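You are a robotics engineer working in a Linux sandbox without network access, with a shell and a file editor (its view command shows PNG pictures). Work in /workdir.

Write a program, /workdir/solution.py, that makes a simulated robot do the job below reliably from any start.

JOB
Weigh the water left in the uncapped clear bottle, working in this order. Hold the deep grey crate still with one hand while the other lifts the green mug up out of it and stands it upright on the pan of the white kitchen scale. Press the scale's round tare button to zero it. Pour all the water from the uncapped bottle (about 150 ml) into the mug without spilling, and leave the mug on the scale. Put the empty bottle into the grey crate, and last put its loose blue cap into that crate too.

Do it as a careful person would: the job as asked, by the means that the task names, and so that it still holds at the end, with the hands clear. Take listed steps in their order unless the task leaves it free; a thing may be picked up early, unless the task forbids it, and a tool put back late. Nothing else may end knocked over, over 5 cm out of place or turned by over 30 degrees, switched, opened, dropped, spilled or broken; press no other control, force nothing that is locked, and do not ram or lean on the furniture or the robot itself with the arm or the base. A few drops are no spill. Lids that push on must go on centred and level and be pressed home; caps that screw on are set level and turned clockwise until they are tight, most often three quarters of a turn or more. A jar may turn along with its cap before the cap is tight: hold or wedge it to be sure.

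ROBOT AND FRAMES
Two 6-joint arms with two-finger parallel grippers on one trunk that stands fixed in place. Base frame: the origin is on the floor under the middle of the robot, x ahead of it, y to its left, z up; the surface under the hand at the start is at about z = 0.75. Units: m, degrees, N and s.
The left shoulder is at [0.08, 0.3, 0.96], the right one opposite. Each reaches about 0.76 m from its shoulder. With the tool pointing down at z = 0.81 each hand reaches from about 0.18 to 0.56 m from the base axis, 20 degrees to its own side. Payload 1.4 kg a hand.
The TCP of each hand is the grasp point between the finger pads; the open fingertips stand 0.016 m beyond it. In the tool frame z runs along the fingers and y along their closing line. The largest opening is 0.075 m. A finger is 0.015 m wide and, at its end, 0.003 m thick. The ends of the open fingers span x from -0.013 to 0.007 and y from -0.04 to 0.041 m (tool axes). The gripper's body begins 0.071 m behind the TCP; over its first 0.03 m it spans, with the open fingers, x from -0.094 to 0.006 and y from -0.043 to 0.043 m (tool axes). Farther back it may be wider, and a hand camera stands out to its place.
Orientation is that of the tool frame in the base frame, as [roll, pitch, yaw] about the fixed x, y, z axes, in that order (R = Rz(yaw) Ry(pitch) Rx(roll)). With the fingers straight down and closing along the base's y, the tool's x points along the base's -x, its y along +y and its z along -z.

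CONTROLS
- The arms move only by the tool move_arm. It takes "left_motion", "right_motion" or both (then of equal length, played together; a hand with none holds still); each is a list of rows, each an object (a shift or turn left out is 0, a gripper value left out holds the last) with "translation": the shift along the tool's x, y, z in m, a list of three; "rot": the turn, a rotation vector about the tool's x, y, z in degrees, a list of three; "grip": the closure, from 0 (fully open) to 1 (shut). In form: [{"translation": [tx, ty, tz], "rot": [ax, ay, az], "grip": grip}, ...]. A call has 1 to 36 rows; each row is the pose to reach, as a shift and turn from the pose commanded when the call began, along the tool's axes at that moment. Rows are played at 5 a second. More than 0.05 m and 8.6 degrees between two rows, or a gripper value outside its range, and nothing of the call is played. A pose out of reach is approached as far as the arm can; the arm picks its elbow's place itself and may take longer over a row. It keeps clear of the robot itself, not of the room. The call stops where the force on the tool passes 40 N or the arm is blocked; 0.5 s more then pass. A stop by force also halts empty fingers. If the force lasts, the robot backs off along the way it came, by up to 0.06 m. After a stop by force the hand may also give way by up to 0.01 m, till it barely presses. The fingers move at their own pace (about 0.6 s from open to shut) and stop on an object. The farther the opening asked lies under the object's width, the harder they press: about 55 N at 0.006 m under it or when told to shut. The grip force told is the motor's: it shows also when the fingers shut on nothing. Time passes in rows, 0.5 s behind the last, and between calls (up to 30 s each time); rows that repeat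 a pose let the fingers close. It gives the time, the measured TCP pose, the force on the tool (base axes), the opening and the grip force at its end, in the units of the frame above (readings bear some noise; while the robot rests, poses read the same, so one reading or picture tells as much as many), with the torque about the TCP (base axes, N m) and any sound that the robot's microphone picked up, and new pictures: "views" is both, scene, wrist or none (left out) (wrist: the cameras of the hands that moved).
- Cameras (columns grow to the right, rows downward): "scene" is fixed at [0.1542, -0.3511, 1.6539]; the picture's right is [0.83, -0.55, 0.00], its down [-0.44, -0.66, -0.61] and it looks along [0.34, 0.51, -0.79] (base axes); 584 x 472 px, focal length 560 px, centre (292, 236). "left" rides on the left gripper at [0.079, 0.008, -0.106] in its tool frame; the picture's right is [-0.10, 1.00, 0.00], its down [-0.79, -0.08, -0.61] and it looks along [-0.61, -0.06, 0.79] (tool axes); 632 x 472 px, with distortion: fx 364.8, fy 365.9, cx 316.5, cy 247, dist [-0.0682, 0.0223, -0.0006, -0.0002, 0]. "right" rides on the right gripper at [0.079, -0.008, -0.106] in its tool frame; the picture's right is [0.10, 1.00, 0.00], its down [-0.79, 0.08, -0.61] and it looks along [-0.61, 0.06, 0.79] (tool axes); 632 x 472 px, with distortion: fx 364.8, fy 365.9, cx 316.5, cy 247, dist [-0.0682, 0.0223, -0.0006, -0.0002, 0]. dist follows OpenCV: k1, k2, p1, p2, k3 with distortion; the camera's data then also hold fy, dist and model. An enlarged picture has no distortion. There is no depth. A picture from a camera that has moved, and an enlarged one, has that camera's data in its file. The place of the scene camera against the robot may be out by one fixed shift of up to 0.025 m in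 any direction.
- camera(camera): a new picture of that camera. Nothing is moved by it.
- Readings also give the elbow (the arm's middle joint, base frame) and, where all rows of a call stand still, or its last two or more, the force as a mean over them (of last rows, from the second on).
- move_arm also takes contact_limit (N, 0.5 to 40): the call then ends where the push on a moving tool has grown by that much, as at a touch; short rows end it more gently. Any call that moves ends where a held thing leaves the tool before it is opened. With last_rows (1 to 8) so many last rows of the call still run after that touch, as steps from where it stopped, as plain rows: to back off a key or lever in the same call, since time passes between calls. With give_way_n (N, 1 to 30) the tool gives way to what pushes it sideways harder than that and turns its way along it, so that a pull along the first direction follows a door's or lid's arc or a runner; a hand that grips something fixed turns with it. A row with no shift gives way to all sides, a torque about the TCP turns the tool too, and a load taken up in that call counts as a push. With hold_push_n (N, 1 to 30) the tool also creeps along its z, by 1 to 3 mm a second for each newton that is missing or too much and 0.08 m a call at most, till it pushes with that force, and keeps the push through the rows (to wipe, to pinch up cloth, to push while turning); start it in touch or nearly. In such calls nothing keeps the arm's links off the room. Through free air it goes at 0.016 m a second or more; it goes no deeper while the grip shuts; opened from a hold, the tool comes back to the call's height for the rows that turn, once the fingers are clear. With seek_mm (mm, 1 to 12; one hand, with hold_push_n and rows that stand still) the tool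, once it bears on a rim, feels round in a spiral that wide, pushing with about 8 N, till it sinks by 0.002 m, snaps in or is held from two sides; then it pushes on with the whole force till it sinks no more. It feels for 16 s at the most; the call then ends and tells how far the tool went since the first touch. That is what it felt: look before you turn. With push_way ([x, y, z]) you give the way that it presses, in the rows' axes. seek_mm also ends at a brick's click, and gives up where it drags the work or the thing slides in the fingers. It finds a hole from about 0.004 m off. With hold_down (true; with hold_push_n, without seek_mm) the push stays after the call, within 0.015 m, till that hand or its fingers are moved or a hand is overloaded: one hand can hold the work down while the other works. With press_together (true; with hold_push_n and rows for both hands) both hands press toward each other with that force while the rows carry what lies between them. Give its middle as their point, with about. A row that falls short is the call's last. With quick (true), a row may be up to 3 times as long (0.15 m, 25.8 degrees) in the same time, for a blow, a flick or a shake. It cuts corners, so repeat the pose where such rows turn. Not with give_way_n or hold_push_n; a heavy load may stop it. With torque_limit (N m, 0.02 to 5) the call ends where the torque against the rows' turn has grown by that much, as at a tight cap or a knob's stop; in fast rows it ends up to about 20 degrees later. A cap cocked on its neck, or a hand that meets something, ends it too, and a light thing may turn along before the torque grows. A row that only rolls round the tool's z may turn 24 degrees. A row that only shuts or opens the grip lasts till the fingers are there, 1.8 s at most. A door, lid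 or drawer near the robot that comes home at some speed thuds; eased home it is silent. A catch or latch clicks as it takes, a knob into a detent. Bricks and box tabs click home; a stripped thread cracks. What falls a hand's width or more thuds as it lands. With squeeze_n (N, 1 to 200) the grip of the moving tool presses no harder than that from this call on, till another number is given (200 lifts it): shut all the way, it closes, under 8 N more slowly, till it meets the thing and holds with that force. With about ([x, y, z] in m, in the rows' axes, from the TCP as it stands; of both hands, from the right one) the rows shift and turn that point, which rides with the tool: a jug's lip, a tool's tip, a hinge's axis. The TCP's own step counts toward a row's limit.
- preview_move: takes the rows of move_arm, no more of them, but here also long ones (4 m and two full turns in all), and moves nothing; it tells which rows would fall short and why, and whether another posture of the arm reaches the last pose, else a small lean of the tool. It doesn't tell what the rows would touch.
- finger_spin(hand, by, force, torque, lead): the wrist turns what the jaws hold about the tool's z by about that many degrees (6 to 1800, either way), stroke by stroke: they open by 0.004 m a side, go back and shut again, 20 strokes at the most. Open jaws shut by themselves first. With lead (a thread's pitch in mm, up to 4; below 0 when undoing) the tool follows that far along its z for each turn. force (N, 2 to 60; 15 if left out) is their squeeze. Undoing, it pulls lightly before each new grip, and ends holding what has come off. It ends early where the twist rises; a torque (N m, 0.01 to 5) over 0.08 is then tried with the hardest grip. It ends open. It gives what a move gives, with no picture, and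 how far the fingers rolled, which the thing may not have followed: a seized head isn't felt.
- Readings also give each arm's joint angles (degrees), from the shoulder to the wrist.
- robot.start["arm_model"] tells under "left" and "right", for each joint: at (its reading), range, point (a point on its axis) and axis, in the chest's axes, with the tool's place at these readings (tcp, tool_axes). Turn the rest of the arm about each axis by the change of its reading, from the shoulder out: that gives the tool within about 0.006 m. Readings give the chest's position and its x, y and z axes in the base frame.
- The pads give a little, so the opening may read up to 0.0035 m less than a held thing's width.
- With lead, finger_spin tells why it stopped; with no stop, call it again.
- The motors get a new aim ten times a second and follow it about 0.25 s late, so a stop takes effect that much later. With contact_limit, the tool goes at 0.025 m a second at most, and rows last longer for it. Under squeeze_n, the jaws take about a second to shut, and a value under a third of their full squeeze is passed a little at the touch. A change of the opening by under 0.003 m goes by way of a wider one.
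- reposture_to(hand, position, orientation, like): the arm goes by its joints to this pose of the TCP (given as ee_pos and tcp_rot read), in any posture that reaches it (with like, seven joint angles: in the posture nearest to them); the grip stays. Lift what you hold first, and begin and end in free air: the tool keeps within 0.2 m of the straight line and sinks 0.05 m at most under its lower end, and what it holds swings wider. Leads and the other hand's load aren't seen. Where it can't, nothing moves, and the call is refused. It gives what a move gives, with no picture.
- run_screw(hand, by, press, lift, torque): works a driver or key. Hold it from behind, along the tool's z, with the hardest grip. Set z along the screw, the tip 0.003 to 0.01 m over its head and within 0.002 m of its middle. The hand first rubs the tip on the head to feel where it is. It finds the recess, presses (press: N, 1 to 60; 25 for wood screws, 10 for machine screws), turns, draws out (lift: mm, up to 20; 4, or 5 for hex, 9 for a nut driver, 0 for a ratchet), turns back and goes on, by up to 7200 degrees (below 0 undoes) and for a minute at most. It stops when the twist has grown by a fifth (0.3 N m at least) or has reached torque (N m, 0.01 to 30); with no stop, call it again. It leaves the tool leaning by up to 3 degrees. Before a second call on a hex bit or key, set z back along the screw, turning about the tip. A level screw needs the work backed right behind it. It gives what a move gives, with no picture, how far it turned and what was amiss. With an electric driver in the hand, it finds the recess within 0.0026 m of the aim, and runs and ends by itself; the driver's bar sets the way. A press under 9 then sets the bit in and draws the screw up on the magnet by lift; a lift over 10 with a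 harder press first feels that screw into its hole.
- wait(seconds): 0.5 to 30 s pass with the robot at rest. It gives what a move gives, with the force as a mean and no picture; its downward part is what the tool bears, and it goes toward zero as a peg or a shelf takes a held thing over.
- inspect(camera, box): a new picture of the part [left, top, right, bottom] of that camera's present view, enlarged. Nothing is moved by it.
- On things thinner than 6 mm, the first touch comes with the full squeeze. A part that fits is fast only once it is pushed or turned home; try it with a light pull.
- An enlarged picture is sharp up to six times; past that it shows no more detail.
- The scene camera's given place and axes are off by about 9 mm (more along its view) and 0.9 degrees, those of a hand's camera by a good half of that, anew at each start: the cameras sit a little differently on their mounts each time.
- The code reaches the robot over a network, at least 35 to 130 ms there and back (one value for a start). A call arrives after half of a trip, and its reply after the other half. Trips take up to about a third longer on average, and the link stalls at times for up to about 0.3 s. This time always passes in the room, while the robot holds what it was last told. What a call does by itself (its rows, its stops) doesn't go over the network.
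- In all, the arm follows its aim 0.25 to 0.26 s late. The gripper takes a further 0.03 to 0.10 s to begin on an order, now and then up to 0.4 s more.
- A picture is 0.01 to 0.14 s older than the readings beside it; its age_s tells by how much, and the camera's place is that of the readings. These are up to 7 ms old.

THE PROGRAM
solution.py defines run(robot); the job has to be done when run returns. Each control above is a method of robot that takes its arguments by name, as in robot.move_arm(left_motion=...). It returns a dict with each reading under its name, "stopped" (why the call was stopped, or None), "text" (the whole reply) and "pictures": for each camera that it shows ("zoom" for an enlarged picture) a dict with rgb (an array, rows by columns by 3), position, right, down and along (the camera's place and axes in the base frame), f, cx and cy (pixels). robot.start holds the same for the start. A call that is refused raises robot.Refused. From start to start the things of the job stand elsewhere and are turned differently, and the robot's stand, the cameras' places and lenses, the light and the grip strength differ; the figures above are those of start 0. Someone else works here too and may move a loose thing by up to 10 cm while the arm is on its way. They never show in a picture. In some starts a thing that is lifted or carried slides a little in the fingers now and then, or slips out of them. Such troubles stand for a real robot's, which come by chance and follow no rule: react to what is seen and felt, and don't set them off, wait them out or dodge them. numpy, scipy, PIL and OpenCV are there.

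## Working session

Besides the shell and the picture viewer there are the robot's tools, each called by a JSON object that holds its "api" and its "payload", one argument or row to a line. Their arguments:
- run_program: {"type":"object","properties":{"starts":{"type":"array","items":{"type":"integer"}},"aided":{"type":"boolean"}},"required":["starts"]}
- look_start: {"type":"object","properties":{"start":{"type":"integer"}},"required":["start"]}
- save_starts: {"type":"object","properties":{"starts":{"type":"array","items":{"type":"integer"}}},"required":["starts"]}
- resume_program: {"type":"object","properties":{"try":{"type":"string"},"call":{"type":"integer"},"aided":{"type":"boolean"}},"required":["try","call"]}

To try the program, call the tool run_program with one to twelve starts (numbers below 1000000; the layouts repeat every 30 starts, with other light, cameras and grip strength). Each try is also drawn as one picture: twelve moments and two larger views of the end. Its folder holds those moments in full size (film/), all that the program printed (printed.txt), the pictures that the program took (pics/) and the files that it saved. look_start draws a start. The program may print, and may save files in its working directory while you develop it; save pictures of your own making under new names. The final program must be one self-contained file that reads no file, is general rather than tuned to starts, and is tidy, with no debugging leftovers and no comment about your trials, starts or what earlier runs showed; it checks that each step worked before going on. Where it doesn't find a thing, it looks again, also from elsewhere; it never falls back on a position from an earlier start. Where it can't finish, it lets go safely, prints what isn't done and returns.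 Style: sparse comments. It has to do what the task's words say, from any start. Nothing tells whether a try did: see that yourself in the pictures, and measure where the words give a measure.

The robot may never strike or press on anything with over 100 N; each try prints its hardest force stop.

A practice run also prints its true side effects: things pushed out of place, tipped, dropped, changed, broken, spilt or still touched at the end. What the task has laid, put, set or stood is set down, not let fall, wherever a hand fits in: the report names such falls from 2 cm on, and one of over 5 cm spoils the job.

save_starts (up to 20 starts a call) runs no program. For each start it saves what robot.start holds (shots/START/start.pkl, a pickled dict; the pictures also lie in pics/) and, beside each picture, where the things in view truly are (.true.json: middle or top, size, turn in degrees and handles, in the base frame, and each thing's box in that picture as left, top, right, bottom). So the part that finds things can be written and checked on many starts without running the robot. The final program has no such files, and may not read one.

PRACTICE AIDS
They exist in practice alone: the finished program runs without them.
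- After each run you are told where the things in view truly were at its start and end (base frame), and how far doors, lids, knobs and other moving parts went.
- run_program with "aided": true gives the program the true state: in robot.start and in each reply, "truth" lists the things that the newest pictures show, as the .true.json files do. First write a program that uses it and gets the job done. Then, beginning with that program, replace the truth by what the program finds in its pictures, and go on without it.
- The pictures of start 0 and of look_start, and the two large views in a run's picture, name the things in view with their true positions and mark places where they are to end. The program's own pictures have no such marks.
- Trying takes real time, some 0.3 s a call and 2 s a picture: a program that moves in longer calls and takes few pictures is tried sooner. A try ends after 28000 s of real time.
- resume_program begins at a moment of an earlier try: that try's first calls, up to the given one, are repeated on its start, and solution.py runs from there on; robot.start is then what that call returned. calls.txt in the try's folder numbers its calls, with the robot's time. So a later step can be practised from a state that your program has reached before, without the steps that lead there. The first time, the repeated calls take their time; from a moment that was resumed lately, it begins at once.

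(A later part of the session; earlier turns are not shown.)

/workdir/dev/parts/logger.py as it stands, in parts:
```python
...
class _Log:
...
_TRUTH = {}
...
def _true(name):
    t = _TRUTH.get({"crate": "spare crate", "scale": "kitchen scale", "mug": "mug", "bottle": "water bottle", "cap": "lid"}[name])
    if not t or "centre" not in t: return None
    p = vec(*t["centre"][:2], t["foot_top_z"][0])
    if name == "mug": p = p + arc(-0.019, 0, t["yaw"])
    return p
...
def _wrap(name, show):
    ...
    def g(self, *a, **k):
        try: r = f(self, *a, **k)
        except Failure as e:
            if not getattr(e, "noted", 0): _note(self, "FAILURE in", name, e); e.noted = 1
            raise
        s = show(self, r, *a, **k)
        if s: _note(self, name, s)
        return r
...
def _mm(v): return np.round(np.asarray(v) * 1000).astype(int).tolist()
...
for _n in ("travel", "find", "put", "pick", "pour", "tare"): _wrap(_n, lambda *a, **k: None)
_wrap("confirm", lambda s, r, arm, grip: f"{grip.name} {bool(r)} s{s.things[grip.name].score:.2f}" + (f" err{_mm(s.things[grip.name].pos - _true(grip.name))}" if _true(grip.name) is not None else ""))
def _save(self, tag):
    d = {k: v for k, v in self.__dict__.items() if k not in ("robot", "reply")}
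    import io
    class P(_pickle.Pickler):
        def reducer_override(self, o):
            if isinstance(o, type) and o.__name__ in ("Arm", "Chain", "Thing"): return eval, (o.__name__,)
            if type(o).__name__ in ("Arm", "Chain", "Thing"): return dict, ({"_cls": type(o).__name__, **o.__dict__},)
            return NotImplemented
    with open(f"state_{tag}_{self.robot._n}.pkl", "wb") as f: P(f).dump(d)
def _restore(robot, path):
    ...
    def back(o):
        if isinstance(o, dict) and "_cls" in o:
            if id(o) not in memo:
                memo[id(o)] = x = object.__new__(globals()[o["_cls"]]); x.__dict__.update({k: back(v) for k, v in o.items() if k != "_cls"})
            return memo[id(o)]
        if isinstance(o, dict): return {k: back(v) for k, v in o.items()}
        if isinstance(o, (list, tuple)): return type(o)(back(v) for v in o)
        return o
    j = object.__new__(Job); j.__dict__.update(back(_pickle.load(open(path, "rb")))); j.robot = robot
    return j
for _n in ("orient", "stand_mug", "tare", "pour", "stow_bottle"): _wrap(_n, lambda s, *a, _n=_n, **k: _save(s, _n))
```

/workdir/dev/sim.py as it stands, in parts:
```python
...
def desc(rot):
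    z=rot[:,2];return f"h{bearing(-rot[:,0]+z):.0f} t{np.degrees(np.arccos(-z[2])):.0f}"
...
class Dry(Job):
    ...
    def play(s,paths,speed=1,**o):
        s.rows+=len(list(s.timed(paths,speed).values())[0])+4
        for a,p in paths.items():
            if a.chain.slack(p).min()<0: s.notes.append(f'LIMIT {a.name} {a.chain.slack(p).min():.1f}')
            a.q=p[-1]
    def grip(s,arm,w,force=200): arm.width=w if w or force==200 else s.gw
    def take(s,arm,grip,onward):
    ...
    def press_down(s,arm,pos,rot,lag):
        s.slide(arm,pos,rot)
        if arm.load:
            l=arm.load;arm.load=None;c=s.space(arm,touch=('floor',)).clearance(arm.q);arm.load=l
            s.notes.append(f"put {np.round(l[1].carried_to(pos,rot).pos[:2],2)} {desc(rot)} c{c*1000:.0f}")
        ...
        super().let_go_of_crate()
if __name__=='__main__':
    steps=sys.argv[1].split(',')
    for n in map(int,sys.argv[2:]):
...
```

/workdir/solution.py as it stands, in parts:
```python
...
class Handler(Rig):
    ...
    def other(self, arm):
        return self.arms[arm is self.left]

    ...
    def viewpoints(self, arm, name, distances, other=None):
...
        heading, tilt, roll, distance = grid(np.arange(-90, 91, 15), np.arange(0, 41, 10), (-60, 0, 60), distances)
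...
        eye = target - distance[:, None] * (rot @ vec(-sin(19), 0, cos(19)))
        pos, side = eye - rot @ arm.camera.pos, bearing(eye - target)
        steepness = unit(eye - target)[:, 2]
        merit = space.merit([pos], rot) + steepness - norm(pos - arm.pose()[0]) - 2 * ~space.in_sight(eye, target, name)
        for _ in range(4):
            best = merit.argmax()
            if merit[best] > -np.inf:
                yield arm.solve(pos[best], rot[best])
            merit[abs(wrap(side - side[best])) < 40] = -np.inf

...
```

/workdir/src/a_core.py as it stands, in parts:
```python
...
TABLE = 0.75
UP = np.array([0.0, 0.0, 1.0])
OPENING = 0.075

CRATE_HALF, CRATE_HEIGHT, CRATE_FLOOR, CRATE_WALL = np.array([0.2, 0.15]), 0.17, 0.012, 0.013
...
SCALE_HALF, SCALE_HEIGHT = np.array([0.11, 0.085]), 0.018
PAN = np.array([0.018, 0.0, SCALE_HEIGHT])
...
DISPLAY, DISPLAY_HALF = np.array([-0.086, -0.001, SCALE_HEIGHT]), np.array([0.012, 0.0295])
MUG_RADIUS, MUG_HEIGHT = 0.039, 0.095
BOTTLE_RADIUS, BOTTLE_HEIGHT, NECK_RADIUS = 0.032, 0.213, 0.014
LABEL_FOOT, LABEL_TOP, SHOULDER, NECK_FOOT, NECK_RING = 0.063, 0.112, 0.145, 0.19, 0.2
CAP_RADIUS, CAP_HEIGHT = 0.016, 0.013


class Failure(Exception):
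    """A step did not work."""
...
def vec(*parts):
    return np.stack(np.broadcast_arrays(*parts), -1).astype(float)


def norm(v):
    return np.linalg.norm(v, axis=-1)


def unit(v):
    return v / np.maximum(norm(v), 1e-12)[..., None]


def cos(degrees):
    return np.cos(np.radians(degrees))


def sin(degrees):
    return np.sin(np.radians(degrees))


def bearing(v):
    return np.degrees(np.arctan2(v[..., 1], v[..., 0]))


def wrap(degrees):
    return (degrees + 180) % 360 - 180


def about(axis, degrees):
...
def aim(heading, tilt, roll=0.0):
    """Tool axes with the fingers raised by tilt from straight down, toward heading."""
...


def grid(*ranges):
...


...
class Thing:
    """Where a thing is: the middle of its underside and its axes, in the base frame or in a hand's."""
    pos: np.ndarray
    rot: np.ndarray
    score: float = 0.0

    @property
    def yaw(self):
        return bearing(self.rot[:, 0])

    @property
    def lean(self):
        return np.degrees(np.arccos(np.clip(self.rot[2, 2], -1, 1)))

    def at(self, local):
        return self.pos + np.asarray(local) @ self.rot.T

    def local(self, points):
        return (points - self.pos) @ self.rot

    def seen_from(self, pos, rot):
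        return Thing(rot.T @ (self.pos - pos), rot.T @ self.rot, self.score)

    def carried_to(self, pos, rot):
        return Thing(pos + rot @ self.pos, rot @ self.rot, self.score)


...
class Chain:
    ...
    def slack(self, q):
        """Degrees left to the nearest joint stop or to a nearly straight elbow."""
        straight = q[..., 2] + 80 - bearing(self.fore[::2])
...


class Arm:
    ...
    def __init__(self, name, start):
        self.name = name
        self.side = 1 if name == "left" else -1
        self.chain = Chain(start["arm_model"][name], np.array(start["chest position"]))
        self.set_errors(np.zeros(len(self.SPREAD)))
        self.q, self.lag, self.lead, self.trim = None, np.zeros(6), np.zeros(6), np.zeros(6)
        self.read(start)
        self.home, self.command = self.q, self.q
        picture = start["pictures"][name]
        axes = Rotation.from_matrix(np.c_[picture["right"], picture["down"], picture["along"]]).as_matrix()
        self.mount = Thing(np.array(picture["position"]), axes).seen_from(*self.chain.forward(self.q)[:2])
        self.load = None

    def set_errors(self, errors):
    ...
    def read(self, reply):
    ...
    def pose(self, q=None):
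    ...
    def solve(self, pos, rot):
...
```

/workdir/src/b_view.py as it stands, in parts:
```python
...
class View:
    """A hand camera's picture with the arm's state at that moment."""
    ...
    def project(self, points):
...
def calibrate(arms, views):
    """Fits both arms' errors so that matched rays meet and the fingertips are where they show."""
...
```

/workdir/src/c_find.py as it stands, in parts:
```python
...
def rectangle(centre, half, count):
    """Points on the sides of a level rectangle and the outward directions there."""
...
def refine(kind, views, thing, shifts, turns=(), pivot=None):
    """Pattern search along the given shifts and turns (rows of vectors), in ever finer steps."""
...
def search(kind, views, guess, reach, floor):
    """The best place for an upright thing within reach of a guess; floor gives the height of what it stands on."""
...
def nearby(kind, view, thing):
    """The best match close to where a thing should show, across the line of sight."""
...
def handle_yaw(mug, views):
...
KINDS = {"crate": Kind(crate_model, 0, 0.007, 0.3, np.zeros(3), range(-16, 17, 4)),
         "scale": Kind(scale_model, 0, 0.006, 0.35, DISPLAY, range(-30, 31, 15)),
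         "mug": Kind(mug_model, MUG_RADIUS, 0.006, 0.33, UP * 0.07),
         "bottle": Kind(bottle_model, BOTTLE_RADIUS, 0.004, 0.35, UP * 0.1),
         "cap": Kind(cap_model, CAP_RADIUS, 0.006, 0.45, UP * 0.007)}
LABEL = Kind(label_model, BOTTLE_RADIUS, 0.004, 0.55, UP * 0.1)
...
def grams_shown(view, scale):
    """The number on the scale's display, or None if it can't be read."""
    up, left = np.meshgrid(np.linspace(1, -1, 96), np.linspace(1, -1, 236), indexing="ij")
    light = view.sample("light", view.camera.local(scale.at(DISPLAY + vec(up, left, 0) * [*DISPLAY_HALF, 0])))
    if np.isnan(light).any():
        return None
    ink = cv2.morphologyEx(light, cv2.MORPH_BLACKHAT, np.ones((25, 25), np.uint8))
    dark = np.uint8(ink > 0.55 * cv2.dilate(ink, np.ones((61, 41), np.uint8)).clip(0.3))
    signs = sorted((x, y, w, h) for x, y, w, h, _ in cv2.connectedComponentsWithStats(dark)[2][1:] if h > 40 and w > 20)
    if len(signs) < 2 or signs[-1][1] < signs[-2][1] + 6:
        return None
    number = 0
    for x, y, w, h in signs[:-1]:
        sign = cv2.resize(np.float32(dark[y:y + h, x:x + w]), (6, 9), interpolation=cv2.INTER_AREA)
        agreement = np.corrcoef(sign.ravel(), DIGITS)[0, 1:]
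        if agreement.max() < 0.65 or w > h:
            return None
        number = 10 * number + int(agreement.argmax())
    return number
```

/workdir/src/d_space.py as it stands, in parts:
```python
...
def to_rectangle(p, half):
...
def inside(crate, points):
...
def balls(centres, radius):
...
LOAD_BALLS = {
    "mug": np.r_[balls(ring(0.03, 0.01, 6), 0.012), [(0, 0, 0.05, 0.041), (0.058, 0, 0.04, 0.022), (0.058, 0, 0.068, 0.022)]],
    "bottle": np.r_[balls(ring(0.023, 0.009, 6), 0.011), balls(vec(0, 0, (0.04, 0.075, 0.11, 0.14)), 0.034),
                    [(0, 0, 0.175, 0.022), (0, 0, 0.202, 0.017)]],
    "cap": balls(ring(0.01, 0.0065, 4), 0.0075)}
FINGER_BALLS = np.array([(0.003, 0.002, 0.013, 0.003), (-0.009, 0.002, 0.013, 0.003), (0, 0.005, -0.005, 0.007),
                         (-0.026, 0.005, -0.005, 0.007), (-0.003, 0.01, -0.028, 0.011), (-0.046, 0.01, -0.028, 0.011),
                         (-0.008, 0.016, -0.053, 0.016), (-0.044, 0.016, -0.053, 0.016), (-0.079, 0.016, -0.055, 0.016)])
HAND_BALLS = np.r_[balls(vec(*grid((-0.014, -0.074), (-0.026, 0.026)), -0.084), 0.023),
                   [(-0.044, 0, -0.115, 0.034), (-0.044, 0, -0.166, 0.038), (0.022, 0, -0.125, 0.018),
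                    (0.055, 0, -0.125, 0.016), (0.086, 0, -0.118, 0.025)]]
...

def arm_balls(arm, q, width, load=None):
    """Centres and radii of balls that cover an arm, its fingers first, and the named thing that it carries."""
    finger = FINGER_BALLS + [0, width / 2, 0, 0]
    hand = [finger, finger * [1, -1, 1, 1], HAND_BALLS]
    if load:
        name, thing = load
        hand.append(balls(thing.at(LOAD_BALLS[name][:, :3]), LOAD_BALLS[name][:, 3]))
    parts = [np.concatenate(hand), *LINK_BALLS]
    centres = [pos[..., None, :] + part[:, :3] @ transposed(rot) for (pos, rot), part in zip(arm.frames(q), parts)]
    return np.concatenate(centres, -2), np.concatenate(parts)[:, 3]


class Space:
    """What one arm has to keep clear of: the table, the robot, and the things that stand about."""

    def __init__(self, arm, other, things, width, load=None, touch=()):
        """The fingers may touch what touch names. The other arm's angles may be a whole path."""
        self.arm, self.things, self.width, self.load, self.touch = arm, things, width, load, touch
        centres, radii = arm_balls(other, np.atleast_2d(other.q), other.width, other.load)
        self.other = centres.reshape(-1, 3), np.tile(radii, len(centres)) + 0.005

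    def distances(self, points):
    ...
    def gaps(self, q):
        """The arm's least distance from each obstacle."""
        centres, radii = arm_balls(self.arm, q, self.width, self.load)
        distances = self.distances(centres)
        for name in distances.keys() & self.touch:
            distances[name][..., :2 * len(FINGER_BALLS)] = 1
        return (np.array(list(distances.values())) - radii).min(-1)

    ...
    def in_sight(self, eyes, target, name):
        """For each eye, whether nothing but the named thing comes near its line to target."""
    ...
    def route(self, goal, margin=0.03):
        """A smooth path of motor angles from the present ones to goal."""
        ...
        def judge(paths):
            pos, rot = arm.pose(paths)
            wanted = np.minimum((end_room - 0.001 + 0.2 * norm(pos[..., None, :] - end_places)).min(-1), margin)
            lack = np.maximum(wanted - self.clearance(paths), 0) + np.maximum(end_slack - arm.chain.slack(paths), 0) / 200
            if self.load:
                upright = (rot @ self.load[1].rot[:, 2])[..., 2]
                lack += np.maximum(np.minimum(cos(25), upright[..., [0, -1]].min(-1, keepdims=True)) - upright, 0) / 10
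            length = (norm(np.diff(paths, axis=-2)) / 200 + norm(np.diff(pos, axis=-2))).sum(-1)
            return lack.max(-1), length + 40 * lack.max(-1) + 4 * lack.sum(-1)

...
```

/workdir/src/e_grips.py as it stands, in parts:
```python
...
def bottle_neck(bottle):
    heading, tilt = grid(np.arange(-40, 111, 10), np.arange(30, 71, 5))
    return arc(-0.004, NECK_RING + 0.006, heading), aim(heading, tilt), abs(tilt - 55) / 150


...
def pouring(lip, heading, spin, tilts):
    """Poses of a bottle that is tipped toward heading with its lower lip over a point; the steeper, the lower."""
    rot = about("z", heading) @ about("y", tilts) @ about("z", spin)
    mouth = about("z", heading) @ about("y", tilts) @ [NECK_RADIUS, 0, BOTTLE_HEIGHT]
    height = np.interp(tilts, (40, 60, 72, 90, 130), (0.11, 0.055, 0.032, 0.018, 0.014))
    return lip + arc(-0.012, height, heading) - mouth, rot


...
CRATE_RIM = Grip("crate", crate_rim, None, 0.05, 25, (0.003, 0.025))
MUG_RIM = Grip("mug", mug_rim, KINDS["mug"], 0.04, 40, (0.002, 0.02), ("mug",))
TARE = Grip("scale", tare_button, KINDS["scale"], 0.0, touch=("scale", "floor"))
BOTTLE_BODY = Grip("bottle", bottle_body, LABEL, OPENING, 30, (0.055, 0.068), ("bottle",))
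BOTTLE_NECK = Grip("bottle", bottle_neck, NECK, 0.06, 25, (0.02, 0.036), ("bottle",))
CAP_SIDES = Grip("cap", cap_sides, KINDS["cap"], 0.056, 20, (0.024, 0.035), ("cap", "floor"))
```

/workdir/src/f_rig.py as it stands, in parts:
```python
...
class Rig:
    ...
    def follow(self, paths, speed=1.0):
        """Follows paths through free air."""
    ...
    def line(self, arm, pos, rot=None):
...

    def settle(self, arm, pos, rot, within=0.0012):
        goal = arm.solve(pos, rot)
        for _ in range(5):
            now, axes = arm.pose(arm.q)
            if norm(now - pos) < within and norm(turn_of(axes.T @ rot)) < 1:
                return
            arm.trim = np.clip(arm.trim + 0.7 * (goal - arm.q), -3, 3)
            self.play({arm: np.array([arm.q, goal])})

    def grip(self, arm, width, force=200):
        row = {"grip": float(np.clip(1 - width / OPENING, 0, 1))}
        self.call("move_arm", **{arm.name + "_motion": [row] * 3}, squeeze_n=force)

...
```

```bash
cd /workdir && python - <<'EOF'
p='/workdir/src/c_find.py'; s=open(p).read()
s=s.replace("    if len(signs) < 2 or signs[-1][1] < signs[-2][1] + 6:\n","    if len(signs) < 2 or signs[-1][1] < signs[-2][1] + 6 or abs(signs[0][0] + signs[-1][0] + signs[-1][2] - 236) > 24:\n").replace("agreement.max() < 0.65","agreement.max() < 0.6")
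open(p,'w').write(s)
p='/workdir/src/a_core.py'; s=open(p).read()
s=s.replace("        self.load = None\n","        self.grip, self.load = None, None\n")
open(p,'w').write(s)
p='/workdir/src/d_space.py'; s=open(p).read()
s=s.replace('''def arm_balls(arm, q, width, load=None):
    """Centres and radii of balls that cover an arm, its fingers first, and the named thing that it carries."""
    finger = FINGER_BALLS + [0, width / 2, 0, 0]
    hand = [finger, finger * [1, -1, 1, 1], HAND_BALLS]
    if load:
        name, thing = load
        hand.append(balls(thing.at(LOAD_BALLS[name][:, :3]), LOAD_BALLS[name][:, 3]))
''','''def arm_balls(arm, q):
    """Centres and radii of balls that cover an arm, its fingers first, and what it carries."""
    finger = FINGER_BALLS + [0, arm.width / 2, 0, 0]
    hand = [finger, finger * [1, -1, 1, 1], HAND_BALLS]
    if arm.load:
        load = LOAD_BALLS[arm.grip.name]
        hand.append(balls(arm.load.at(load[:, :3]), load[:, 3]))
''')
s=s.replace('''    def __init__(self, arm, other, things, width, load=None, touch=()):
        """The fingers may touch what touch names. The other arm's angles may be a whole path."""
        self.arm, self.things, self.width, self.load, self.touch = arm, things, width, load, touch
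        centres, radii = arm_balls(other, np.atleast_2d(other.q), other.width, other.load)
''','''    def __init__(self, arm, other, things, touch=()):
        """The fingers may touch what touch names. The other arm's angles may be a whole path."""
        self.arm, self.things, self.touch = arm, things, touch
        centres, radii = arm_balls(other, np.atleast_2d(other.q))
''').replace("arm_balls(self.arm, q, self.width, self.load)","arm_balls(self.arm, q)").replace("if self.load:","if arm.load:").replace("self.load[1].rot","arm.load.rot")
open(p,'w').write(s)
p='/workdir/src/a_core.py'; s=open(p).read()
s=s.replace('''    @property
    def camera(self):''','''    def but(self, **state):
        """A copy in another state, to plan with."""
        twin = copy(self)
        vars(twin).update(state)
        return twin

    @property
    def camera(self):''')
open(p,'w').write(s)
p='/workdir/src/f_rig.py'; s=open(p).read()
s=s.replace("def grip(self, arm, width, force=200):","def fingers(self, arm, width, force=200):")
s=s.replace("within=0.0012","within=0.0015").replace("for _ in range(5):\n            now","for _ in range(4):\n            now")
s+='''
    def zoom(self, arm, points):
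        """An enlarged picture round the points, or None if they are out of the camera's view."""
        view = View(self.robot.start["pictures"][arm.name], arm)
        pixels = view.project(points)
        low, high = pixels.min(0).astype(int), pixels.max(0).astype(int)
        if low.min() < 0 or (high >= view.rgb.shape[1::-1]).any():
            return None
        return View(self.robot.inspect(camera=arm.name, box=[*low.tolist(), *high.tolist()])["pictures"]["zoom"], arm)
'''
open(p,'w').write(s)
EOF
cat > src/g_hands.py <<'EOF'


# ---------------------------------------------------------------- handling things

class Handler(Rig):
    """Keeps track of where the things stand, and looks at, picks up and sets down one of them."""
    # Poses of the left hand, mirrored for the right: x, y, z, heading, tilt, roll.
    SURVEY = [(0.41, 0.36, 1.04, -55, 33, 0), (0.34, 0.28, 1.04, 0, 15, 0), (0.23, 0.27, 1.05, -35, 27, -45),
              (0.22, 0.24, 1.04, -15, 18, -10), (0.48, 0.21, 1.06, -35, 25, -75), (0.37, 0.20, 1.05, 35, 25, 75),
              (0.41, 0.15, 1.05, -50, 28, 75), (0.25, 0.16, 1.12, -30, 30, -5), (0.32, 0.11, 1.04, 30, 28, 0),
              (0.37, 0.08, 1.04, -15, 25, -5)]
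    REST = (0.28, 0.33, 1.06, -30, 22, 0)

    def __init__(self, robot):
        super().__init__(robot)
        self.things = {}

    def lookout(self, arm, x, y, z, heading, tilt, roll):
        return arm.solve(vec(x, y * arm.side, z), aim(heading * arm.side, tilt, roll * arm.side))

    def resting(self, arm):
        return arm.but(q=self.lookout(arm, *self.REST))

    def space(self, arm, touch=(), other=None):
        things = {name: thing for name, thing in self.things.items() if not arm.load or name != arm.grip.name}
        return Space(arm, other or self.arms[arm.side > 0], things, touch)

    def travel(self, arm, goal):
        if abs(goal - arm.q).max() > 1.5:
            self.follow({arm: self.space(arm).route(goal)}, 0.8 if arm.load else 1.0)

    def rest(self, arm):
        self.travel(arm, self.resting(arm).q)

    def slide(self, arm, pos, rot=None, speed=0.5):
        self.follow({arm: self.line(arm, pos, rot)}, speed)

    def rise(self, arm):
        """A path straight up, on which the hand tilts only as far as its wrist needs."""
        pos, rot = arm.pose(arm.q)
        places = np.linspace(pos, vec(pos[0], pos[1], TABLE + 0.28), 13)
        tilt = np.maximum(6 - arm.chain.slack(arm.solve(places, rot)), 0)
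        return arm.solve(places, about("y", -tilt) @ rot)

    def survey(self):
        views = []
        for poses in zip(self.SURVEY[::-1], self.SURVEY):
            self.follow({arm: np.linspace(arm.q, self.lookout(arm, *pose), 13) for arm, pose in zip(self.arms, poses)})
            views += [self.look(arm) for arm in self.arms]
        return views

    def lift(self, pos):
        """How far a thing that stands at pos has to rise to be free."""
        return UP * np.where(inside(self.things["crate"], pos), CRATE_HEIGHT + 0.01, 0.05)[..., None]

    def floor(self, pos):
        """The height of the surface that a small thing stands on at pos."""
        on_scale = to_rectangle(self.things["scale"].local(pos), SCALE_HALF) < 0
        return TABLE + SCALE_HEIGHT * on_scale + CRATE_FLOOR * inside(self.things["crate"], pos)

    def spot(self, name, views, reach):
        """Seeks a thing in the views, around where it was last known to be."""
        kind = KINDS[name]
        found = search(kind, views, self.things[name], reach, self.floor if kind.radius else lambda pos: TABLE)
        if found.score > kind.least:
            self.things[name] = found
        return found.score > kind.least

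    def confirm(self, arm, name, kind=None):
        """Whether the hand's camera shows a thing close to where it should be."""
        kind = kind or KINDS[name]
        found = nearby(kind, self.look(arm), self.things[name])
        if found.score > kind.least:
            self.things[name] = found
        return found.score > kind.least

    def viewpoints(self, arm, name, other=None):
        """Motor angles from which the arm's camera shows a thing, the best first, each from another side."""
        heading, tilt, roll, distance = grid(np.arange(-90, 91, 15), np.arange(0, 41, 10), (-60, 0, 60), (0.34, 0.41))
        rot, target, space = aim(heading, tilt, roll), self.things[name].at(KINDS[name].pivot), self.space(arm, other=other)
        eye = target - distance[:, None] * (rot @ vec(-sin(19), 0, cos(19)))
        pos, side = eye - rot @ arm.camera.pos, bearing(eye - target)
        steepness = unit(eye - target)[:, 2]
        merit = space.merit([pos], rot) + steepness - norm(pos - arm.pose()[0]) - 2 * ~space.in_sight(eye, target, name)
        merit[pos[:, 2] < TABLE + 0.26] = -np.inf
        for _ in range(4):
            best = merit.argmax()
            if merit[best] > -np.inf:
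                yield arm.solve(pos[best], rot[best])
            merit[abs(wrap(side - side[best])) < 30] = -np.inf

    def find(self, arm, name, reach=0.13):
        """Looks at a thing from above, from ever other sides, till two views agree on it."""
        if arm.pose()[0][2] < TABLE + 0.25:
            self.follow({arm: self.rise(arm)}, 0.7)
        views = []
        for q in self.viewpoints(arm, name):
            self.travel(arm, q)
            views.append(self.look(arm))
            if len(views) > 1 and self.spot(name, views, reach):
                return
        raise Failure(f"the {name} is not to be seen")

    def grips(self, arm, grip, thing=None, other=None):
        """The candidates for a grip: poses and merits."""
        thing = thing or self.things[grip.name]
        offset, rot, cost = grip.candidates(thing)
        pos, back = thing.pos + offset, grip.back(rot)
        space = self.space(arm.but(width=grip.opening), grip.touch, other)
        space.things[grip.name] = thing
        lifted = [pos + self.lift(thing.pos)] if grip.name in LOAD_BALLS else []
        return pos, rot, space.merit([pos, pos + back / 2, pos + back, *lifted], rot) - cost

    def choose(self, arm, grip, onward):
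        """The best grip, given the merit of what follows from it."""
        pos, rot, merit = self.grips(arm, grip)
        best, most = None, -np.inf
        for i in np.argsort(-merit):
            if merit[i] + 1 <= most:
                break
            total = merit[i] + onward(pos[i], rot[i])
            if total > most:
                best, most = i, total
        if best is None:
            raise Failure(f"the {arm.name} hand has no way to the {grip.name}")
        return pos[best], rot[best]

    def approach(self, arm, grip, onward):
        """Brings the hand to the start of its way in, with the thing in fresh view, and tells the pose of the grip."""
        self.fingers(arm, grip.opening)
        steady = False
        for _ in range(4):
            pos, rot = self.choose(arm, grip, onward)
            before = self.things[grip.name].pos
            self.travel(arm, arm.solve(pos + grip.back(rot), rot))
            if not grip.close_up or self.confirm(arm, grip.name, grip.close_up) or steady:
                arm.grip = grip
                return pos + self.things[grip.name].pos - before, rot
            self.find(arm, grip.name)
            steady = norm(self.things[grip.name].pos - before) < 0.006
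        raise Failure(f"the {grip.name} does not stay in one place")

    def take(self, arm, grip, onward):
        """Closes the fingers on a thing and tells where it is in the hand."""
        pos, rot = self.approach(arm, grip, onward)
        self.settle(arm, pos + grip.back(rot), rot, 0.0025)
        self.slide(arm, pos, rot, 0.4)
        self.settle(arm, pos, rot)
        self.fingers(arm, 0, grip.force)
        if not grip.widths[0] < arm.width < grip.widths[1]:
            raise Failure(f"the fingers missed the {grip.name}")
        return self.things[grip.name].seen_from(pos, rot)

    def pick(self, arm, grip, onward):
        """Takes and lifts a thing; onward gives the merit of what follows for a place of it in the hand."""
        arm.load = self.take(arm, grip, lambda pos, rot: onward(self.things[grip.name].seen_from(pos, rot)))
        self.slide(arm, arm.pose(arm.q)[0] + self.lift(self.things.pop(grip.name).pos))
        self.check_load(arm)

    def check_load(self, arm):
        """Makes sure that the fingers still hold their thing, and measures how a bottle has slid in them."""
        if arm.width < EMPTY:
            raise Failure(f"the {arm.grip.name} has slipped out")
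        view = self.look(arm)
        if arm.grip is BOTTLE_BODY:
            pos, rot = view.hand
            bottle = arm.load.carried_to(pos, rot)
            bottle = refine(LABEL, [view], bottle, rot.T * 0.004, [rot[:, 1] * 4], bottle.local(pos))
            if bottle.score > 0.3:
                arm.load = bottle.seen_from(pos, rot)

    def let_go(self, arm):
        """Opens the fingers and backs out of the grip."""
        if arm.grip:
            grip, (pos, rot) = arm.grip, arm.pose(arm.q)
            if arm.load:
                thing = arm.load.carried_to(pos, rot)
                self.things[grip.name] = Thing(vec(*thing.pos[:2], self.floor(thing.pos)), about("z", thing.yaw))
            arm.grip = arm.load = None
            self.fingers(arm, grip.opening)
            self.play({arm: self.line(arm, pos + grip.back(rot))}, 0.5)

    def placings(self, arm, grip, held, spots, other=None):
        """The candidates for standing a held thing on one of the spots (x, y, z, cost): poses and merits."""
        index, yaw = grid(np.arange(len(spots)), np.arange(0, 360, 10))
        rot = about("z", yaw) @ held.rot.T
        pos = spots[index, :3] - rot @ held.pos
        space = self.space(arm.but(width=grip.opening, grip=grip, load=held), grip.touch, other)
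        merit = space.merit([pos + UP * 0.03, pos + self.lift(spots[index, :3])], rot)
        space.arm.load = None
        return pos, rot, merit + space.merit([pos, pos + grip.back(rot)], rot) - 1 - spots[index, 3]

    def press_down(self, arm, pos, rot, lag):
        """Lowers the hand to pos and, if need be, past it, till it lags behind its aim by that much."""
        self.slide(arm, pos + UP * 0.015, rot, 0.4)
        self.settle(arm, pos + UP * 0.015, rot, 0.002)
        steps = pos + UP * np.arange(0.015, -0.025, -0.004)[:, None]
        for above, below in zip(steps, steps[1:]):
            if self.play({arm: arm.solve(np.array([above, below]), rot)}) or arm.pose(arm.q)[0][2] - below[2] > lag:
                return
        raise Failure(f"the {arm.name} hand meets nothing where it should")

    def put(self, arm, spots):
        grip, held = arm.grip, arm.load
        pos, rot, merit = self.placings(arm, grip, held, spots)
        best = merit.argmax()
        if merit[best] == -np.inf:
            raise Failure(f"there is no room to set the {grip.name} down")
        place = held.carried_to(pos[best], rot[best])
        self.travel(arm, arm.solve(pos[best] + self.lift(place.pos), rot[best]))
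        self.check_load(arm)
        rot = place.rot @ arm.load.rot.T
        self.press_down(arm, place.pos - rot @ arm.load.pos, rot, 0.004)
        self.let_go(arm)
        if not self.confirm(arm, grip.name, grip.close_up):
            self.find(arm, grip.name)
EOF
cat > src/h_job.py <<'EOF'


# ---------------------------------------------------------------- the job

class Job(Handler):
    def orient(self):
        self.follow({arm: self.rise(arm) for arm in self.arms})
        views = self.survey()
        calibrate(self.arms, views)
        for name, arm, x, y, reach in (("crate", self.left, 0.5, 0.22, 0.17), ("scale", self.right, 0.47, -0.05, 0.2),
                                       ("mug", self.left, 0.48, 0.2, 0.2), ("bottle", self.right, 0.45, -0.2, 0.22),
                                       ("cap", self.right, 0.52, -0.2, 0.24)):
            self.things[name] = Thing(vec(x, y, TABLE), np.eye(3))
            if not self.spot(name, [view for view in views if view.arm is arm or name == "scale"], reach):
                self.find(arm, name, reach)
        self.things["mug"].rot = handle_yaw(self.things["mug"], views)

    def pan_spots(self):
        x, y = grid(*[(-0.018, 0, 0.018)] * 2)
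        return np.c_[self.things["scale"].at(PAN + vec(x, y, 0)), np.hypot(x, y) * 12]

    def table_spots(self, name):
        """Places on the table round the scale that are no nearer to the table's edge than the crate is."""
        edge, outward = rectangle(np.zeros(3), SCALE_HALF, 5)
        spots = np.concatenate([self.things["scale"].at(edge + outward * gap) for gap in (0.045, 0.075)])
        spots = spots[self.things["crate"].local(spots)[:, 0] > KINDS[name].radius - CRATE_HALF[0]]
        return np.c_[spots[:, :2], np.tile([TABLE, 0], (len(spots), 1))]

    def crate_spots(self, margin):
        x, y = grid(*[np.linspace(-1, 1, n) * (half - CRATE_WALL - margin) for half, n in zip(CRATE_HALF, (7, 6))])
        return np.c_[self.things["crate"].at(vec(x, y, CRATE_FLOOR)), 0 * x]

    def on_pan(self):
        return "mug" in self.things and abs(self.things["scale"].local(self.things["mug"].pos) - PAN)[:2].max() < 0.03

    def in_crate(self, name):
        return name in self.things and inside(self.things["crate"], self.things[name].pos)

    def read_display(self, arm):
        scale = self.things["scale"]
        view = self.zoom(arm, scale.at(DISPLAY + vec(*grid((-0.02, 0.02), (-0.04, 0.04)), 0)))
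        return view and grams_shown(view, nearby(KINDS["scale"], view, scale))

    def weigh(self, arm):
        """Reads the scale from where the hand is and, if that fails, from elsewhere."""
        for q in (arm.q, *self.viewpoints(arm, "scale")):
            self.travel(arm, q)
            grams = self.read_display(arm)
            if grams is not None:
                return grams
        raise Failure("the scale's display can't be read")

    def stand_mug(self):
        left, right = self.arms

        def hold_merit(pos, rot):
            holding = right.but(q=right.solve(pos, rot), width=CRATE_WALL)
            on_pan = [Thing(spot[:3], self.things["mug"].rot) for spot in self.pan_spots()[::2]]
            placing = max(self.grips(left, MUG_RIM, mug, holding)[2].max() for mug in on_pan)
            return (self.grips(left, MUG_RIM, other=holding)[2].max() + max(placing, -3)) / 2

        def pan_merit(held, other):
            return self.placings(left, MUG_RIM, held, self.pan_spots(), other)[2].max()

        if not left.load and not self.on_pan():
            if self.in_crate("mug"):
                self.take(right, CRATE_RIM, hold_merit)
            self.pick(left, MUG_RIM, lambda held: max(pan_merit(held, right), pan_merit(held, self.resting(right)) - 4))
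        if left.load:
            if pan_merit(left.load, right) == -np.inf:
                self.withdraw(right)
            self.put(left, self.pan_spots())
        self.withdraw(left)
        self.withdraw(right)
        if not self.on_pan():
            raise Failure("the mug is not on the pan")

    def tare(self):
        if not self.confirm(self.right, "bottle"):
            self.find(self.right, "bottle")
            self.rest(self.right)
        arm = max(self.arms, key=lambda arm: self.grips(arm, TARE)[2].max())
        self.press_down(arm, *self.approach(arm, TARE, lambda pos, rot: 1), 0.005)
        self.withdraw(arm)
        if self.weigh(self.right) != 0:
            raise Failure("the scale does not show zero")

    def pour_poses(self, held, heading, spin, tilts):
        pos, rot = pouring(self.things["mug"].at(UP * MUG_HEIGHT), heading, spin, tilts)
        return pos - rot @ held.rot.T @ held.pos, rot @ held.rot.T

    def best_pour(self, held):
        """The merit of the best way to tip the bottle over the mug, its heading, and the bottle's spin."""
        heading, spin = grid(np.arange(0, 360, 15), np.arange(0, 360, 15))
        pos, rot = self.pour_poses(held, heading, spin, np.linspace(TIP_START, TIP_END, 7)[:, None])
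        merit = self.space(self.right.but(width=2 * BOTTLE_RADIUS, grip=BOTTLE_BODY, load=held)).merit(pos, rot)
        return merit.max(), heading[merit.argmax()], spin[merit.argmax()]

    def pour(self):
        left, right = self.arms

        def tipping(first, last):
            return right.solve(*self.pour_poses(right.load, heading, spin, np.linspace(first, last, 13)))

        if not right.load:
            self.pick(right, BOTTLE_BODY, lambda held: self.best_pour(held)[0])
        merit, heading, spin = self.best_pour(right.load)
        if merit == -np.inf:
            raise Failure("the right arm has no way to tip the bottle over the mug")
        for q in self.viewpoints(left, "mug", right.but(q=np.r_[tipping(TIP_START, TIP_END)[::2], [right.q]])):
            self.travel(left, q)
            if self.confirm(left, "mug"):
                break
        else:
            raise Failure("the mug is not where it was")
        self.travel(right, tipping(TIP_START, TIP_END)[0])
        self.follow({right: tipping(TIP_START, TIP_FLOW)}, 0.7)
        for first, last, speed in ((TIP_FLOW, 92, 0.3), (92, 102, 0.15), (102, TIP_END, 0.25)):
            self.check_load(right)
            path = tipping(first, last)
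            self.settle(right, *right.pose(path[0]), 0.003)
            self.follow({right: path}, speed)
            self.read_display(left)
        self.call("wait", seconds=3)
        self.follow({right: tipping(TIP_END, TIP_START)}, 0.7)
        self.grams = self.weigh(left)
        self.rest(left)

    def stow_bottle(self):
        arm = self.right
        if arm.grip is BOTTLE_BODY:
            spots = self.table_spots("bottle")
            spots[:, 3] = [1 - self.grips(arm.but(load=None), BOTTLE_NECK, Thing(spot[:3], np.eye(3)))[2].max() for spot in spots]
            self.put(arm, spots)
        spots = self.crate_spots(BOTTLE_RADIUS + 0.025)
        if not arm.load and not self.in_crate("bottle"):
            self.pick(arm, BOTTLE_NECK, lambda held: self.placings(arm, BOTTLE_NECK, held, spots)[2].max())
        if arm.load:
            self.put(arm, spots)
        if not self.in_crate("bottle"):
            raise Failure("the bottle is not in the crate")

    def stow_cap(self):
        left, right = self.arms

        def left_merit(pos):
            return self.grips(left, CAP_SIDES, Thing(pos, np.eye(3)), self.resting(right))[2].max()

        def carry(arm, spots):
            if not arm.load:
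                self.pick(arm, CAP_SIDES, lambda held: self.placings(arm, CAP_SIDES, held, spots)[2].max())
            self.put(arm, spots)

        if right.load or not (left.load or self.in_crate("cap") or left_merit(self.things["cap"].pos) > -1.5):
            spots = self.table_spots("cap")
            spots[:, 3] = [1 - left_merit(spot[:3]) for spot in spots]
            carry(right, spots)
        self.withdraw(right)
        if not self.in_crate("cap"):
            carry(left, self.crate_spots(0.06))
        self.withdraw(left)
        if not self.in_crate("cap"):
            raise Failure("the cap is not in the crate")

    def withdraw(self, arm):
        self.let_go(arm)
        self.rest(arm)

    def recover(self, names):
        """Frees the hands that carry nothing, and looks for the named things anew."""
        self.call("wait", seconds=1)
        free = [arm for arm in self.arms if not arm.load or arm.width < EMPTY]
        for arm in free:
            self.let_go(arm)
            if arm.pose()[0][2] < TABLE + 0.25:
                self.play({arm: self.rise(arm)}, 0.7)
            self.rest(arm)
        for name in names:
            if name in self.things:
                arm = min(free, key=lambda arm: norm(arm.chain.base - self.things[name].pos))
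                self.find(arm, name, 0.2)
                self.rest(arm)

    def attempt(self, step, names):
        for tries in range(4):
            try:
                if tries:
                    self.recover(names)
                step()
                return True
            except (Failure, self.robot.Refused) as trouble:
                print(f"Trouble: {trouble}.")
        return False


def run(robot):
    job = Job(robot)
    steps = [("find the things", job.orient, ()),
             ("stand the mug on the scale", job.stand_mug, ("crate", "mug")),
             ("zero the scale", job.tare, ("scale",)),
             ("pour the water", job.pour, ("mug", "bottle")),
             ("put the bottle into the crate", job.stow_bottle, ("bottle",)),
             ("put the cap into the crate", job.stow_cap, ("cap",))]
    for done, (_, step, names) in enumerate(steps):
        if not job.attempt(step, names):
            print("Not done: " + "; ".join(words for words, _, _ in steps[done:]) + ".")
            return
    print(f"Done. The water weighs {job.grams} g.")
EOF
python - <<'EOF'
p='/workdir/src/a_core.py'; s=open(p).read()
s=s.replace("OPENING = 0.075\n","OPENING, EMPTY = 0.075, 0.002\n")
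s=s.replace("CAP_RADIUS, CAP_HEIGHT = 0.016, 0.013\n","CAP_RADIUS, CAP_HEIGHT = 0.016, 0.013\nTIP_START, TIP_FLOW, TIP_END = 40, 76, 125\n")
open(p,'w').write(s)
p='/workdir/src/e_grips.py'; s=open(p).read()
s=s.replace("(40, 60, 72, 90, 130), (0.11, 0.055, 0.032, 0.018, 0.014)","(40, 60, 72, 90, 130), (0.115, 0.065, 0.042, 0.026, 0.022)")
s=s.replace("NECK_RING + 0.006, heading)","NECK_RING, heading)").replace("0.06, 25, (0.02, 0.036)","0.06, 25, (0.02, 0.04)")
open(p,'w').write(s)
p='/workdir/dev/sim.py'; s=open(p).read()
a=s.index("    def grip(s"); b=s.index("if __name__")
s=s[:a]+'''    def fingers(s,arm,w,force=200): arm.width=w if w or force==200 else s.gw
    def take(s,arm,grip,onward):
        s.gw=np.mean(grip.widths);return super().take(arm,grip,onward)
    def choose(s,arm,grip,onward):
        t=time.time();p,r=super().choose(arm,grip,onward)
        s.notes.append(f"{arm.name[0]}:{grip.candidates.__name__} {desc(r)} m{s.space(arm,grip.touch).merit([p[None]],r[None])[0]:.1f}");return p,r
    def call(s,*a,**k): pass
    def best_pour(s,*a):
        r=super().best_pour(*a)
        if s.right.load: s.notes.append(f'pour h{r[1]} m{r[0]:.2f}')
        return r
    def confirm(s,*a): return True
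    def find(s,*a,**k): pass
    def look(s,arm): pass
    def check_load(s,arm): pass
    def read_display(s,arm): return 0
    def press_down(s,arm,pos,rot,lag):
        s.slide(arm,pos,rot)
        if arm.load:
            sp=s.space(arm.but(load=None),('floor',));g=dict(zip(sp.distances(pos[None]),sp.gaps(arm.q)));k=min(g,key=g.get)
            s.notes.append(f"put {np.round(arm.load.carried_to(pos,rot).pos[:2],2)} {desc(rot)} {k}{g[k]*1000:.0f}")
    def withdraw(s,arm):
        if s.left.load and arm.grip is CRATE_RIM: s.notes.append('EARLY')
        super().withdraw(arm)
'''+s[b:]
s=s.replace("steps=sys.argv[1].split(',')","steps=(sys.argv[1] if sys.argv[1]!='all' else 'stand_mug,tare,pour,stow_bottle,stow_cap').split(',')")
open(p,'w').write(s)
p='/workdir/dev/parts/logger.py'; s=open(p).read()
a=s.index('_wrap("confirm"'); b=s.index("def _save")
s=s[:a]+'''_wrap("confirm", lambda s, r, arm, name, *a: f"{name} {bool(r)} s{s.things[name].score:.2f}" + (f" err{_mm(s.things[name].pos - _true(name))}" if _true(name) is not None else ""))
_wrap("read_display", lambda s, r, arm: f"{arm.name} {r}")
def _load(s, r, arm):
    th = arm.load.carried_to(*arm.pose()); n = arm.grip.name
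    t = _TRUTH.get({"mug": "mug", "bottle": "water bottle", "cap": "lid"}[n])
    c = {"mug": [.019, 0, .0475], "bottle": [0, 0, .1065], "cap": [0, 0, .0065]}[n]
    return f"{n} w{arm.width*1000:.1f} s{arm.load.score:.2f} lean{th.lean:.0f}" + (f" true{t['tilt']} err{_mm(th.at(c) - t['centre'])}" if t else "")
_wrap("check_load", _load)
'''+s[b:]
s=s.replace('''lambda s, *a, _n=_n, **k: _save(s, _n))''','''lambda s, *a, _n=_n, **k: _save(s, _n))
_wrap("recover", lambda *a: "done")''')
s=s.replace('''            return NotImplemented''','''            if type(o).__name__ == "Grip": return str, ("GRIP:" + next(k for k, v in globals().items() if v is o),)
            return NotImplemented''').replace('''        return o
    j =''','''        if isinstance(o, str) and o.startswith("GRIP:"): return globals()[o[5:]]
        return o
    j =''')
open(p,'w').write(s)
EOF
echo > dev/parts/none.py; dev/build.sh dev/parts/none.py
(python -m dev.sim all 0 3 6 7 8 > /tmp/a.txt 2>&1 & python -m dev.sim all 10 12 15 17 18 > /tmp/b.txt 2>&1; wait; cat /tmp/a.txt /tmp/b.txt)
```

```text
1441 solution.py
0 [0.51 0.28] 15s rows953 r:crate_rim h0 t65 m0.7 | l:mug_rim h-30 t30 m1.0 | put [0.48 0.01] h10 t30 arm20 | l:tare_button h-103 t30 m1.0 | r:bottle_body h60 t75 m1.0 | pour h120 m0.89 | put [ 0.44 -0.17] h-10 t75 floor27 | r:bottle_neck h70 t65 m1.0 | put [0.38 0.2 ] h70 t65 crate45 | r:cap_sides h70 t40 m0.7 | put [ 0.4  -0.17] h30 t40 floor28 | l:cap_sides h-60 t25 m1.0 | put [0.55 0.26] h-30 t25 crate58
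3 [0.51 0.23] 16s rows959 r:crate_rim h0 t65 m0.7 | l:mug_rim h-30 t30 m1.0 | put [ 0.48 -0.04] h0 t30 arm14 | l:tare_button h-102 t10 m0.9 | r:bottle_body h-10 t75 m1.0 | pour h120 m0.89 | put [ 0.4  -0.22] h50 t75 floor27 | r:bottle_neck h60 t55 m1.0 | put [0.38 0.15] h60 t55 crate47 | r:cap_sides h-20 t25 m0.7 | put [ 0.4  -0.22] h70 t25 scale50 | l:cap_sides h-60 t35 m1.0 | put [0.55 0.21] h-30 t35 floor41
6 [0.51 0.18] 16s rows974 r:crate_rim h0 t65 m0.7 | l:mug_rim h-40 t35 m1.0 | put [ 0.48 -0.09] h0 t35 arm5 | l:tare_button h-41 t40 m1.0 | r:bottle_body h50 t75 m1.0 | pour h105 m0.89 | put [ 0.4  -0.27] h-33 t75 floor27 | r:bottle_neck h-10 t55 m1.0 | put [0.38 0.13] h40 t55 crate35 | r:cap_sides h-20 t20 m0.8 | put [ 0.4  -0.27] h70 t20 scale47 | l:cap_sides h-50 t45 m0.5 | put [0.59 0.23] h0 t45 floor15
7 [0.51 0.23] 17s rows961 r:crate_rim h0 t65 m0.7 | l:mug_rim h-30 t30 m1.0 | put [ 0.48 -0.04] h0 t30 arm15 | l:tare_button h-102 t10 m0.9 | r:bottle_body h0 t75 m1.0 | pour h120 m0.89 | put [ 0.44 -0.22] h46 t75 floor27 | r:bottle_neck h10 t55 m1.0 | put [0.38 0.15] h60 t55 crate47 | r:cap_sides h-20 t25 m0.7 | put [ 0.4  -0.22] h70 t25 scale50 | l:cap_sides h-60 t35 m1.0 | put [0.55 0.21] h-30 t35 floor41
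8 [0.466 0.229] 14s rows966 r:crate_rim h89 t65 m0.7 | l:mug_rim h-40 t25 m1.0 | put [ 0.47 -0.04] h10 t25 arm18 | r:tare_button h33 t30 m1.0 | r:bottle_body h60 t70 m0.8 | pour h105 m0.89 | put [ 0.43 -0.22] h-49 t70 scale37 | r:bottle_neck h60 t55 m1.0 | put [0.38 0.15] h60 t55 crate48 | r:cap_sides h-90 t0 m0.9 | put [ 0.35 -0.19] h-90 t0 scale32 | l:cap_sides h-90 t25 m1.0 | put [0.51 0.21] h-30 t25 bottle52
10 [0.56 0.28] 19s rows988 r:crate_rim h0 t70 m0.2 | l:mug_rim h-30 t30 m1.0 | put [0.53 0.01] h0 t30 arm15 | l:tare_button h-41 t40 m1.0 | r:bottle_body h10 t75 m1.0 | pour h120 m0.89 | put [ 0.45 -0.17] h-6 t75 floor27 | r:bottle_neck h70 t70 m1.0 | put [0.43 0.2 ] h70 t70 crate41 | r:cap_sides h50 t40 m0.1 | put [ 0.45 -0.17] h-60 t40 floor28 | l:cap_sides h-50 t30 m1.0 | put [0.6  0.26] h-30 t30 floor53
12 [0.46 0.18] 13s rows962 r:crate_rim h0 t65 m0.4 | l:mug_rim h-30 t30 m1.0 | put [ 0.43 -0.09] h10 t30 arm20 | l:tare_button h-103 t30 m1.0 | r:bottle_body h50 t75 m1.0 | pour h105 m0.89 | put [ 0.43 -0.27] h41 t75 floor27 | r:bottle_neck h10 t55 m1.0 | put [0.37 0.13] h70 t55 crate30 | r:cap_sides h-80 t0 m1.0 | put [ 0.35 -0.27] h10 t0 scale41 | l:cap_sides h-60 t40 m1.0 | put [0.54 0.13] h-40 t40 floor28
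15 [0.51 0.23] 14s rows974 r:crate_rim h0 t65 m0.7 | l:mug_rim h-30 t30 m1.0 | put [ 0.48 -0.04] h0 t30 arm15 | l:tare_button h-101 t20 m1.0 | r:bottle_body h-30 t75 m1.0 | pour h120 m0.89 | put [ 0.44 -0.22] h43 t75 floor27 | r:bottle_neck h10 t55 m1.0 | put [0.38 0.15] h60 t55 crate47 | r:cap_sides h-20 t25 m0.7 | put [ 0.4  -0.22] h70 t25 scale50 | l:cap_sides h-60 t35 m1.0 | put [0.55 0.21] h-30 t35 floor41
17 [0.56 0.18] 16s rows968 r:crate_rim h90 t55 m0.7 | l:mug_rim h-40 t35 m1.0 | EARLY | put [ 0.53 -0.09] h-10 t35 crate33 | r:tare_button h59 t50 m0.9 | r:bottle_body h-30 t75 m1.0 | pour h105 m0.89 | put [ 0.45 -0.27] h37 t75 floor27 | r:bottle_neck h10 t55 m1.0 | put [0.43 0.1 ] h50 t55 crate42 | r:cap_sides h-10 t30 m0.1 | put [ 0.45 -0.24] h90 t30 scale30 | l:cap_sides h-50 t45 m-0.8 | put [0.64 0.23] h-0 t45 floor15
18 [0.466 0.229] 12s rows963 r:crate_rim h89 t65 m0.7 | l:mug_rim h-40 t25 m1.0 | put [ 0.47 -0.04] h10 t25 arm18 | r:tare_button h53 t20 m1.0 | r:bottle_body h60 t75 m1.0 | pour h120 m0.89 | put [ 0.39 -0.22] h52 t75 floor27 | r:bottle_neck h-30 t55 m1.0 | put [0.38 0.15] h60 t55 crate48 | r:cap_sides h-90 t0 m0.9 | put [ 0.35 -0.19] h-90 t0 scale32 | l:cap_sides h-90 t25 m1.0 | put [0.51 0.21] h-30 t25 bottle52
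```

```bash
cd /workdir && git add -A src dev >/dev/null 2>&1; git -c user.name=me -c user.email=me@x commit -qm "whole job"
```

```text
bash: git: command not found
```

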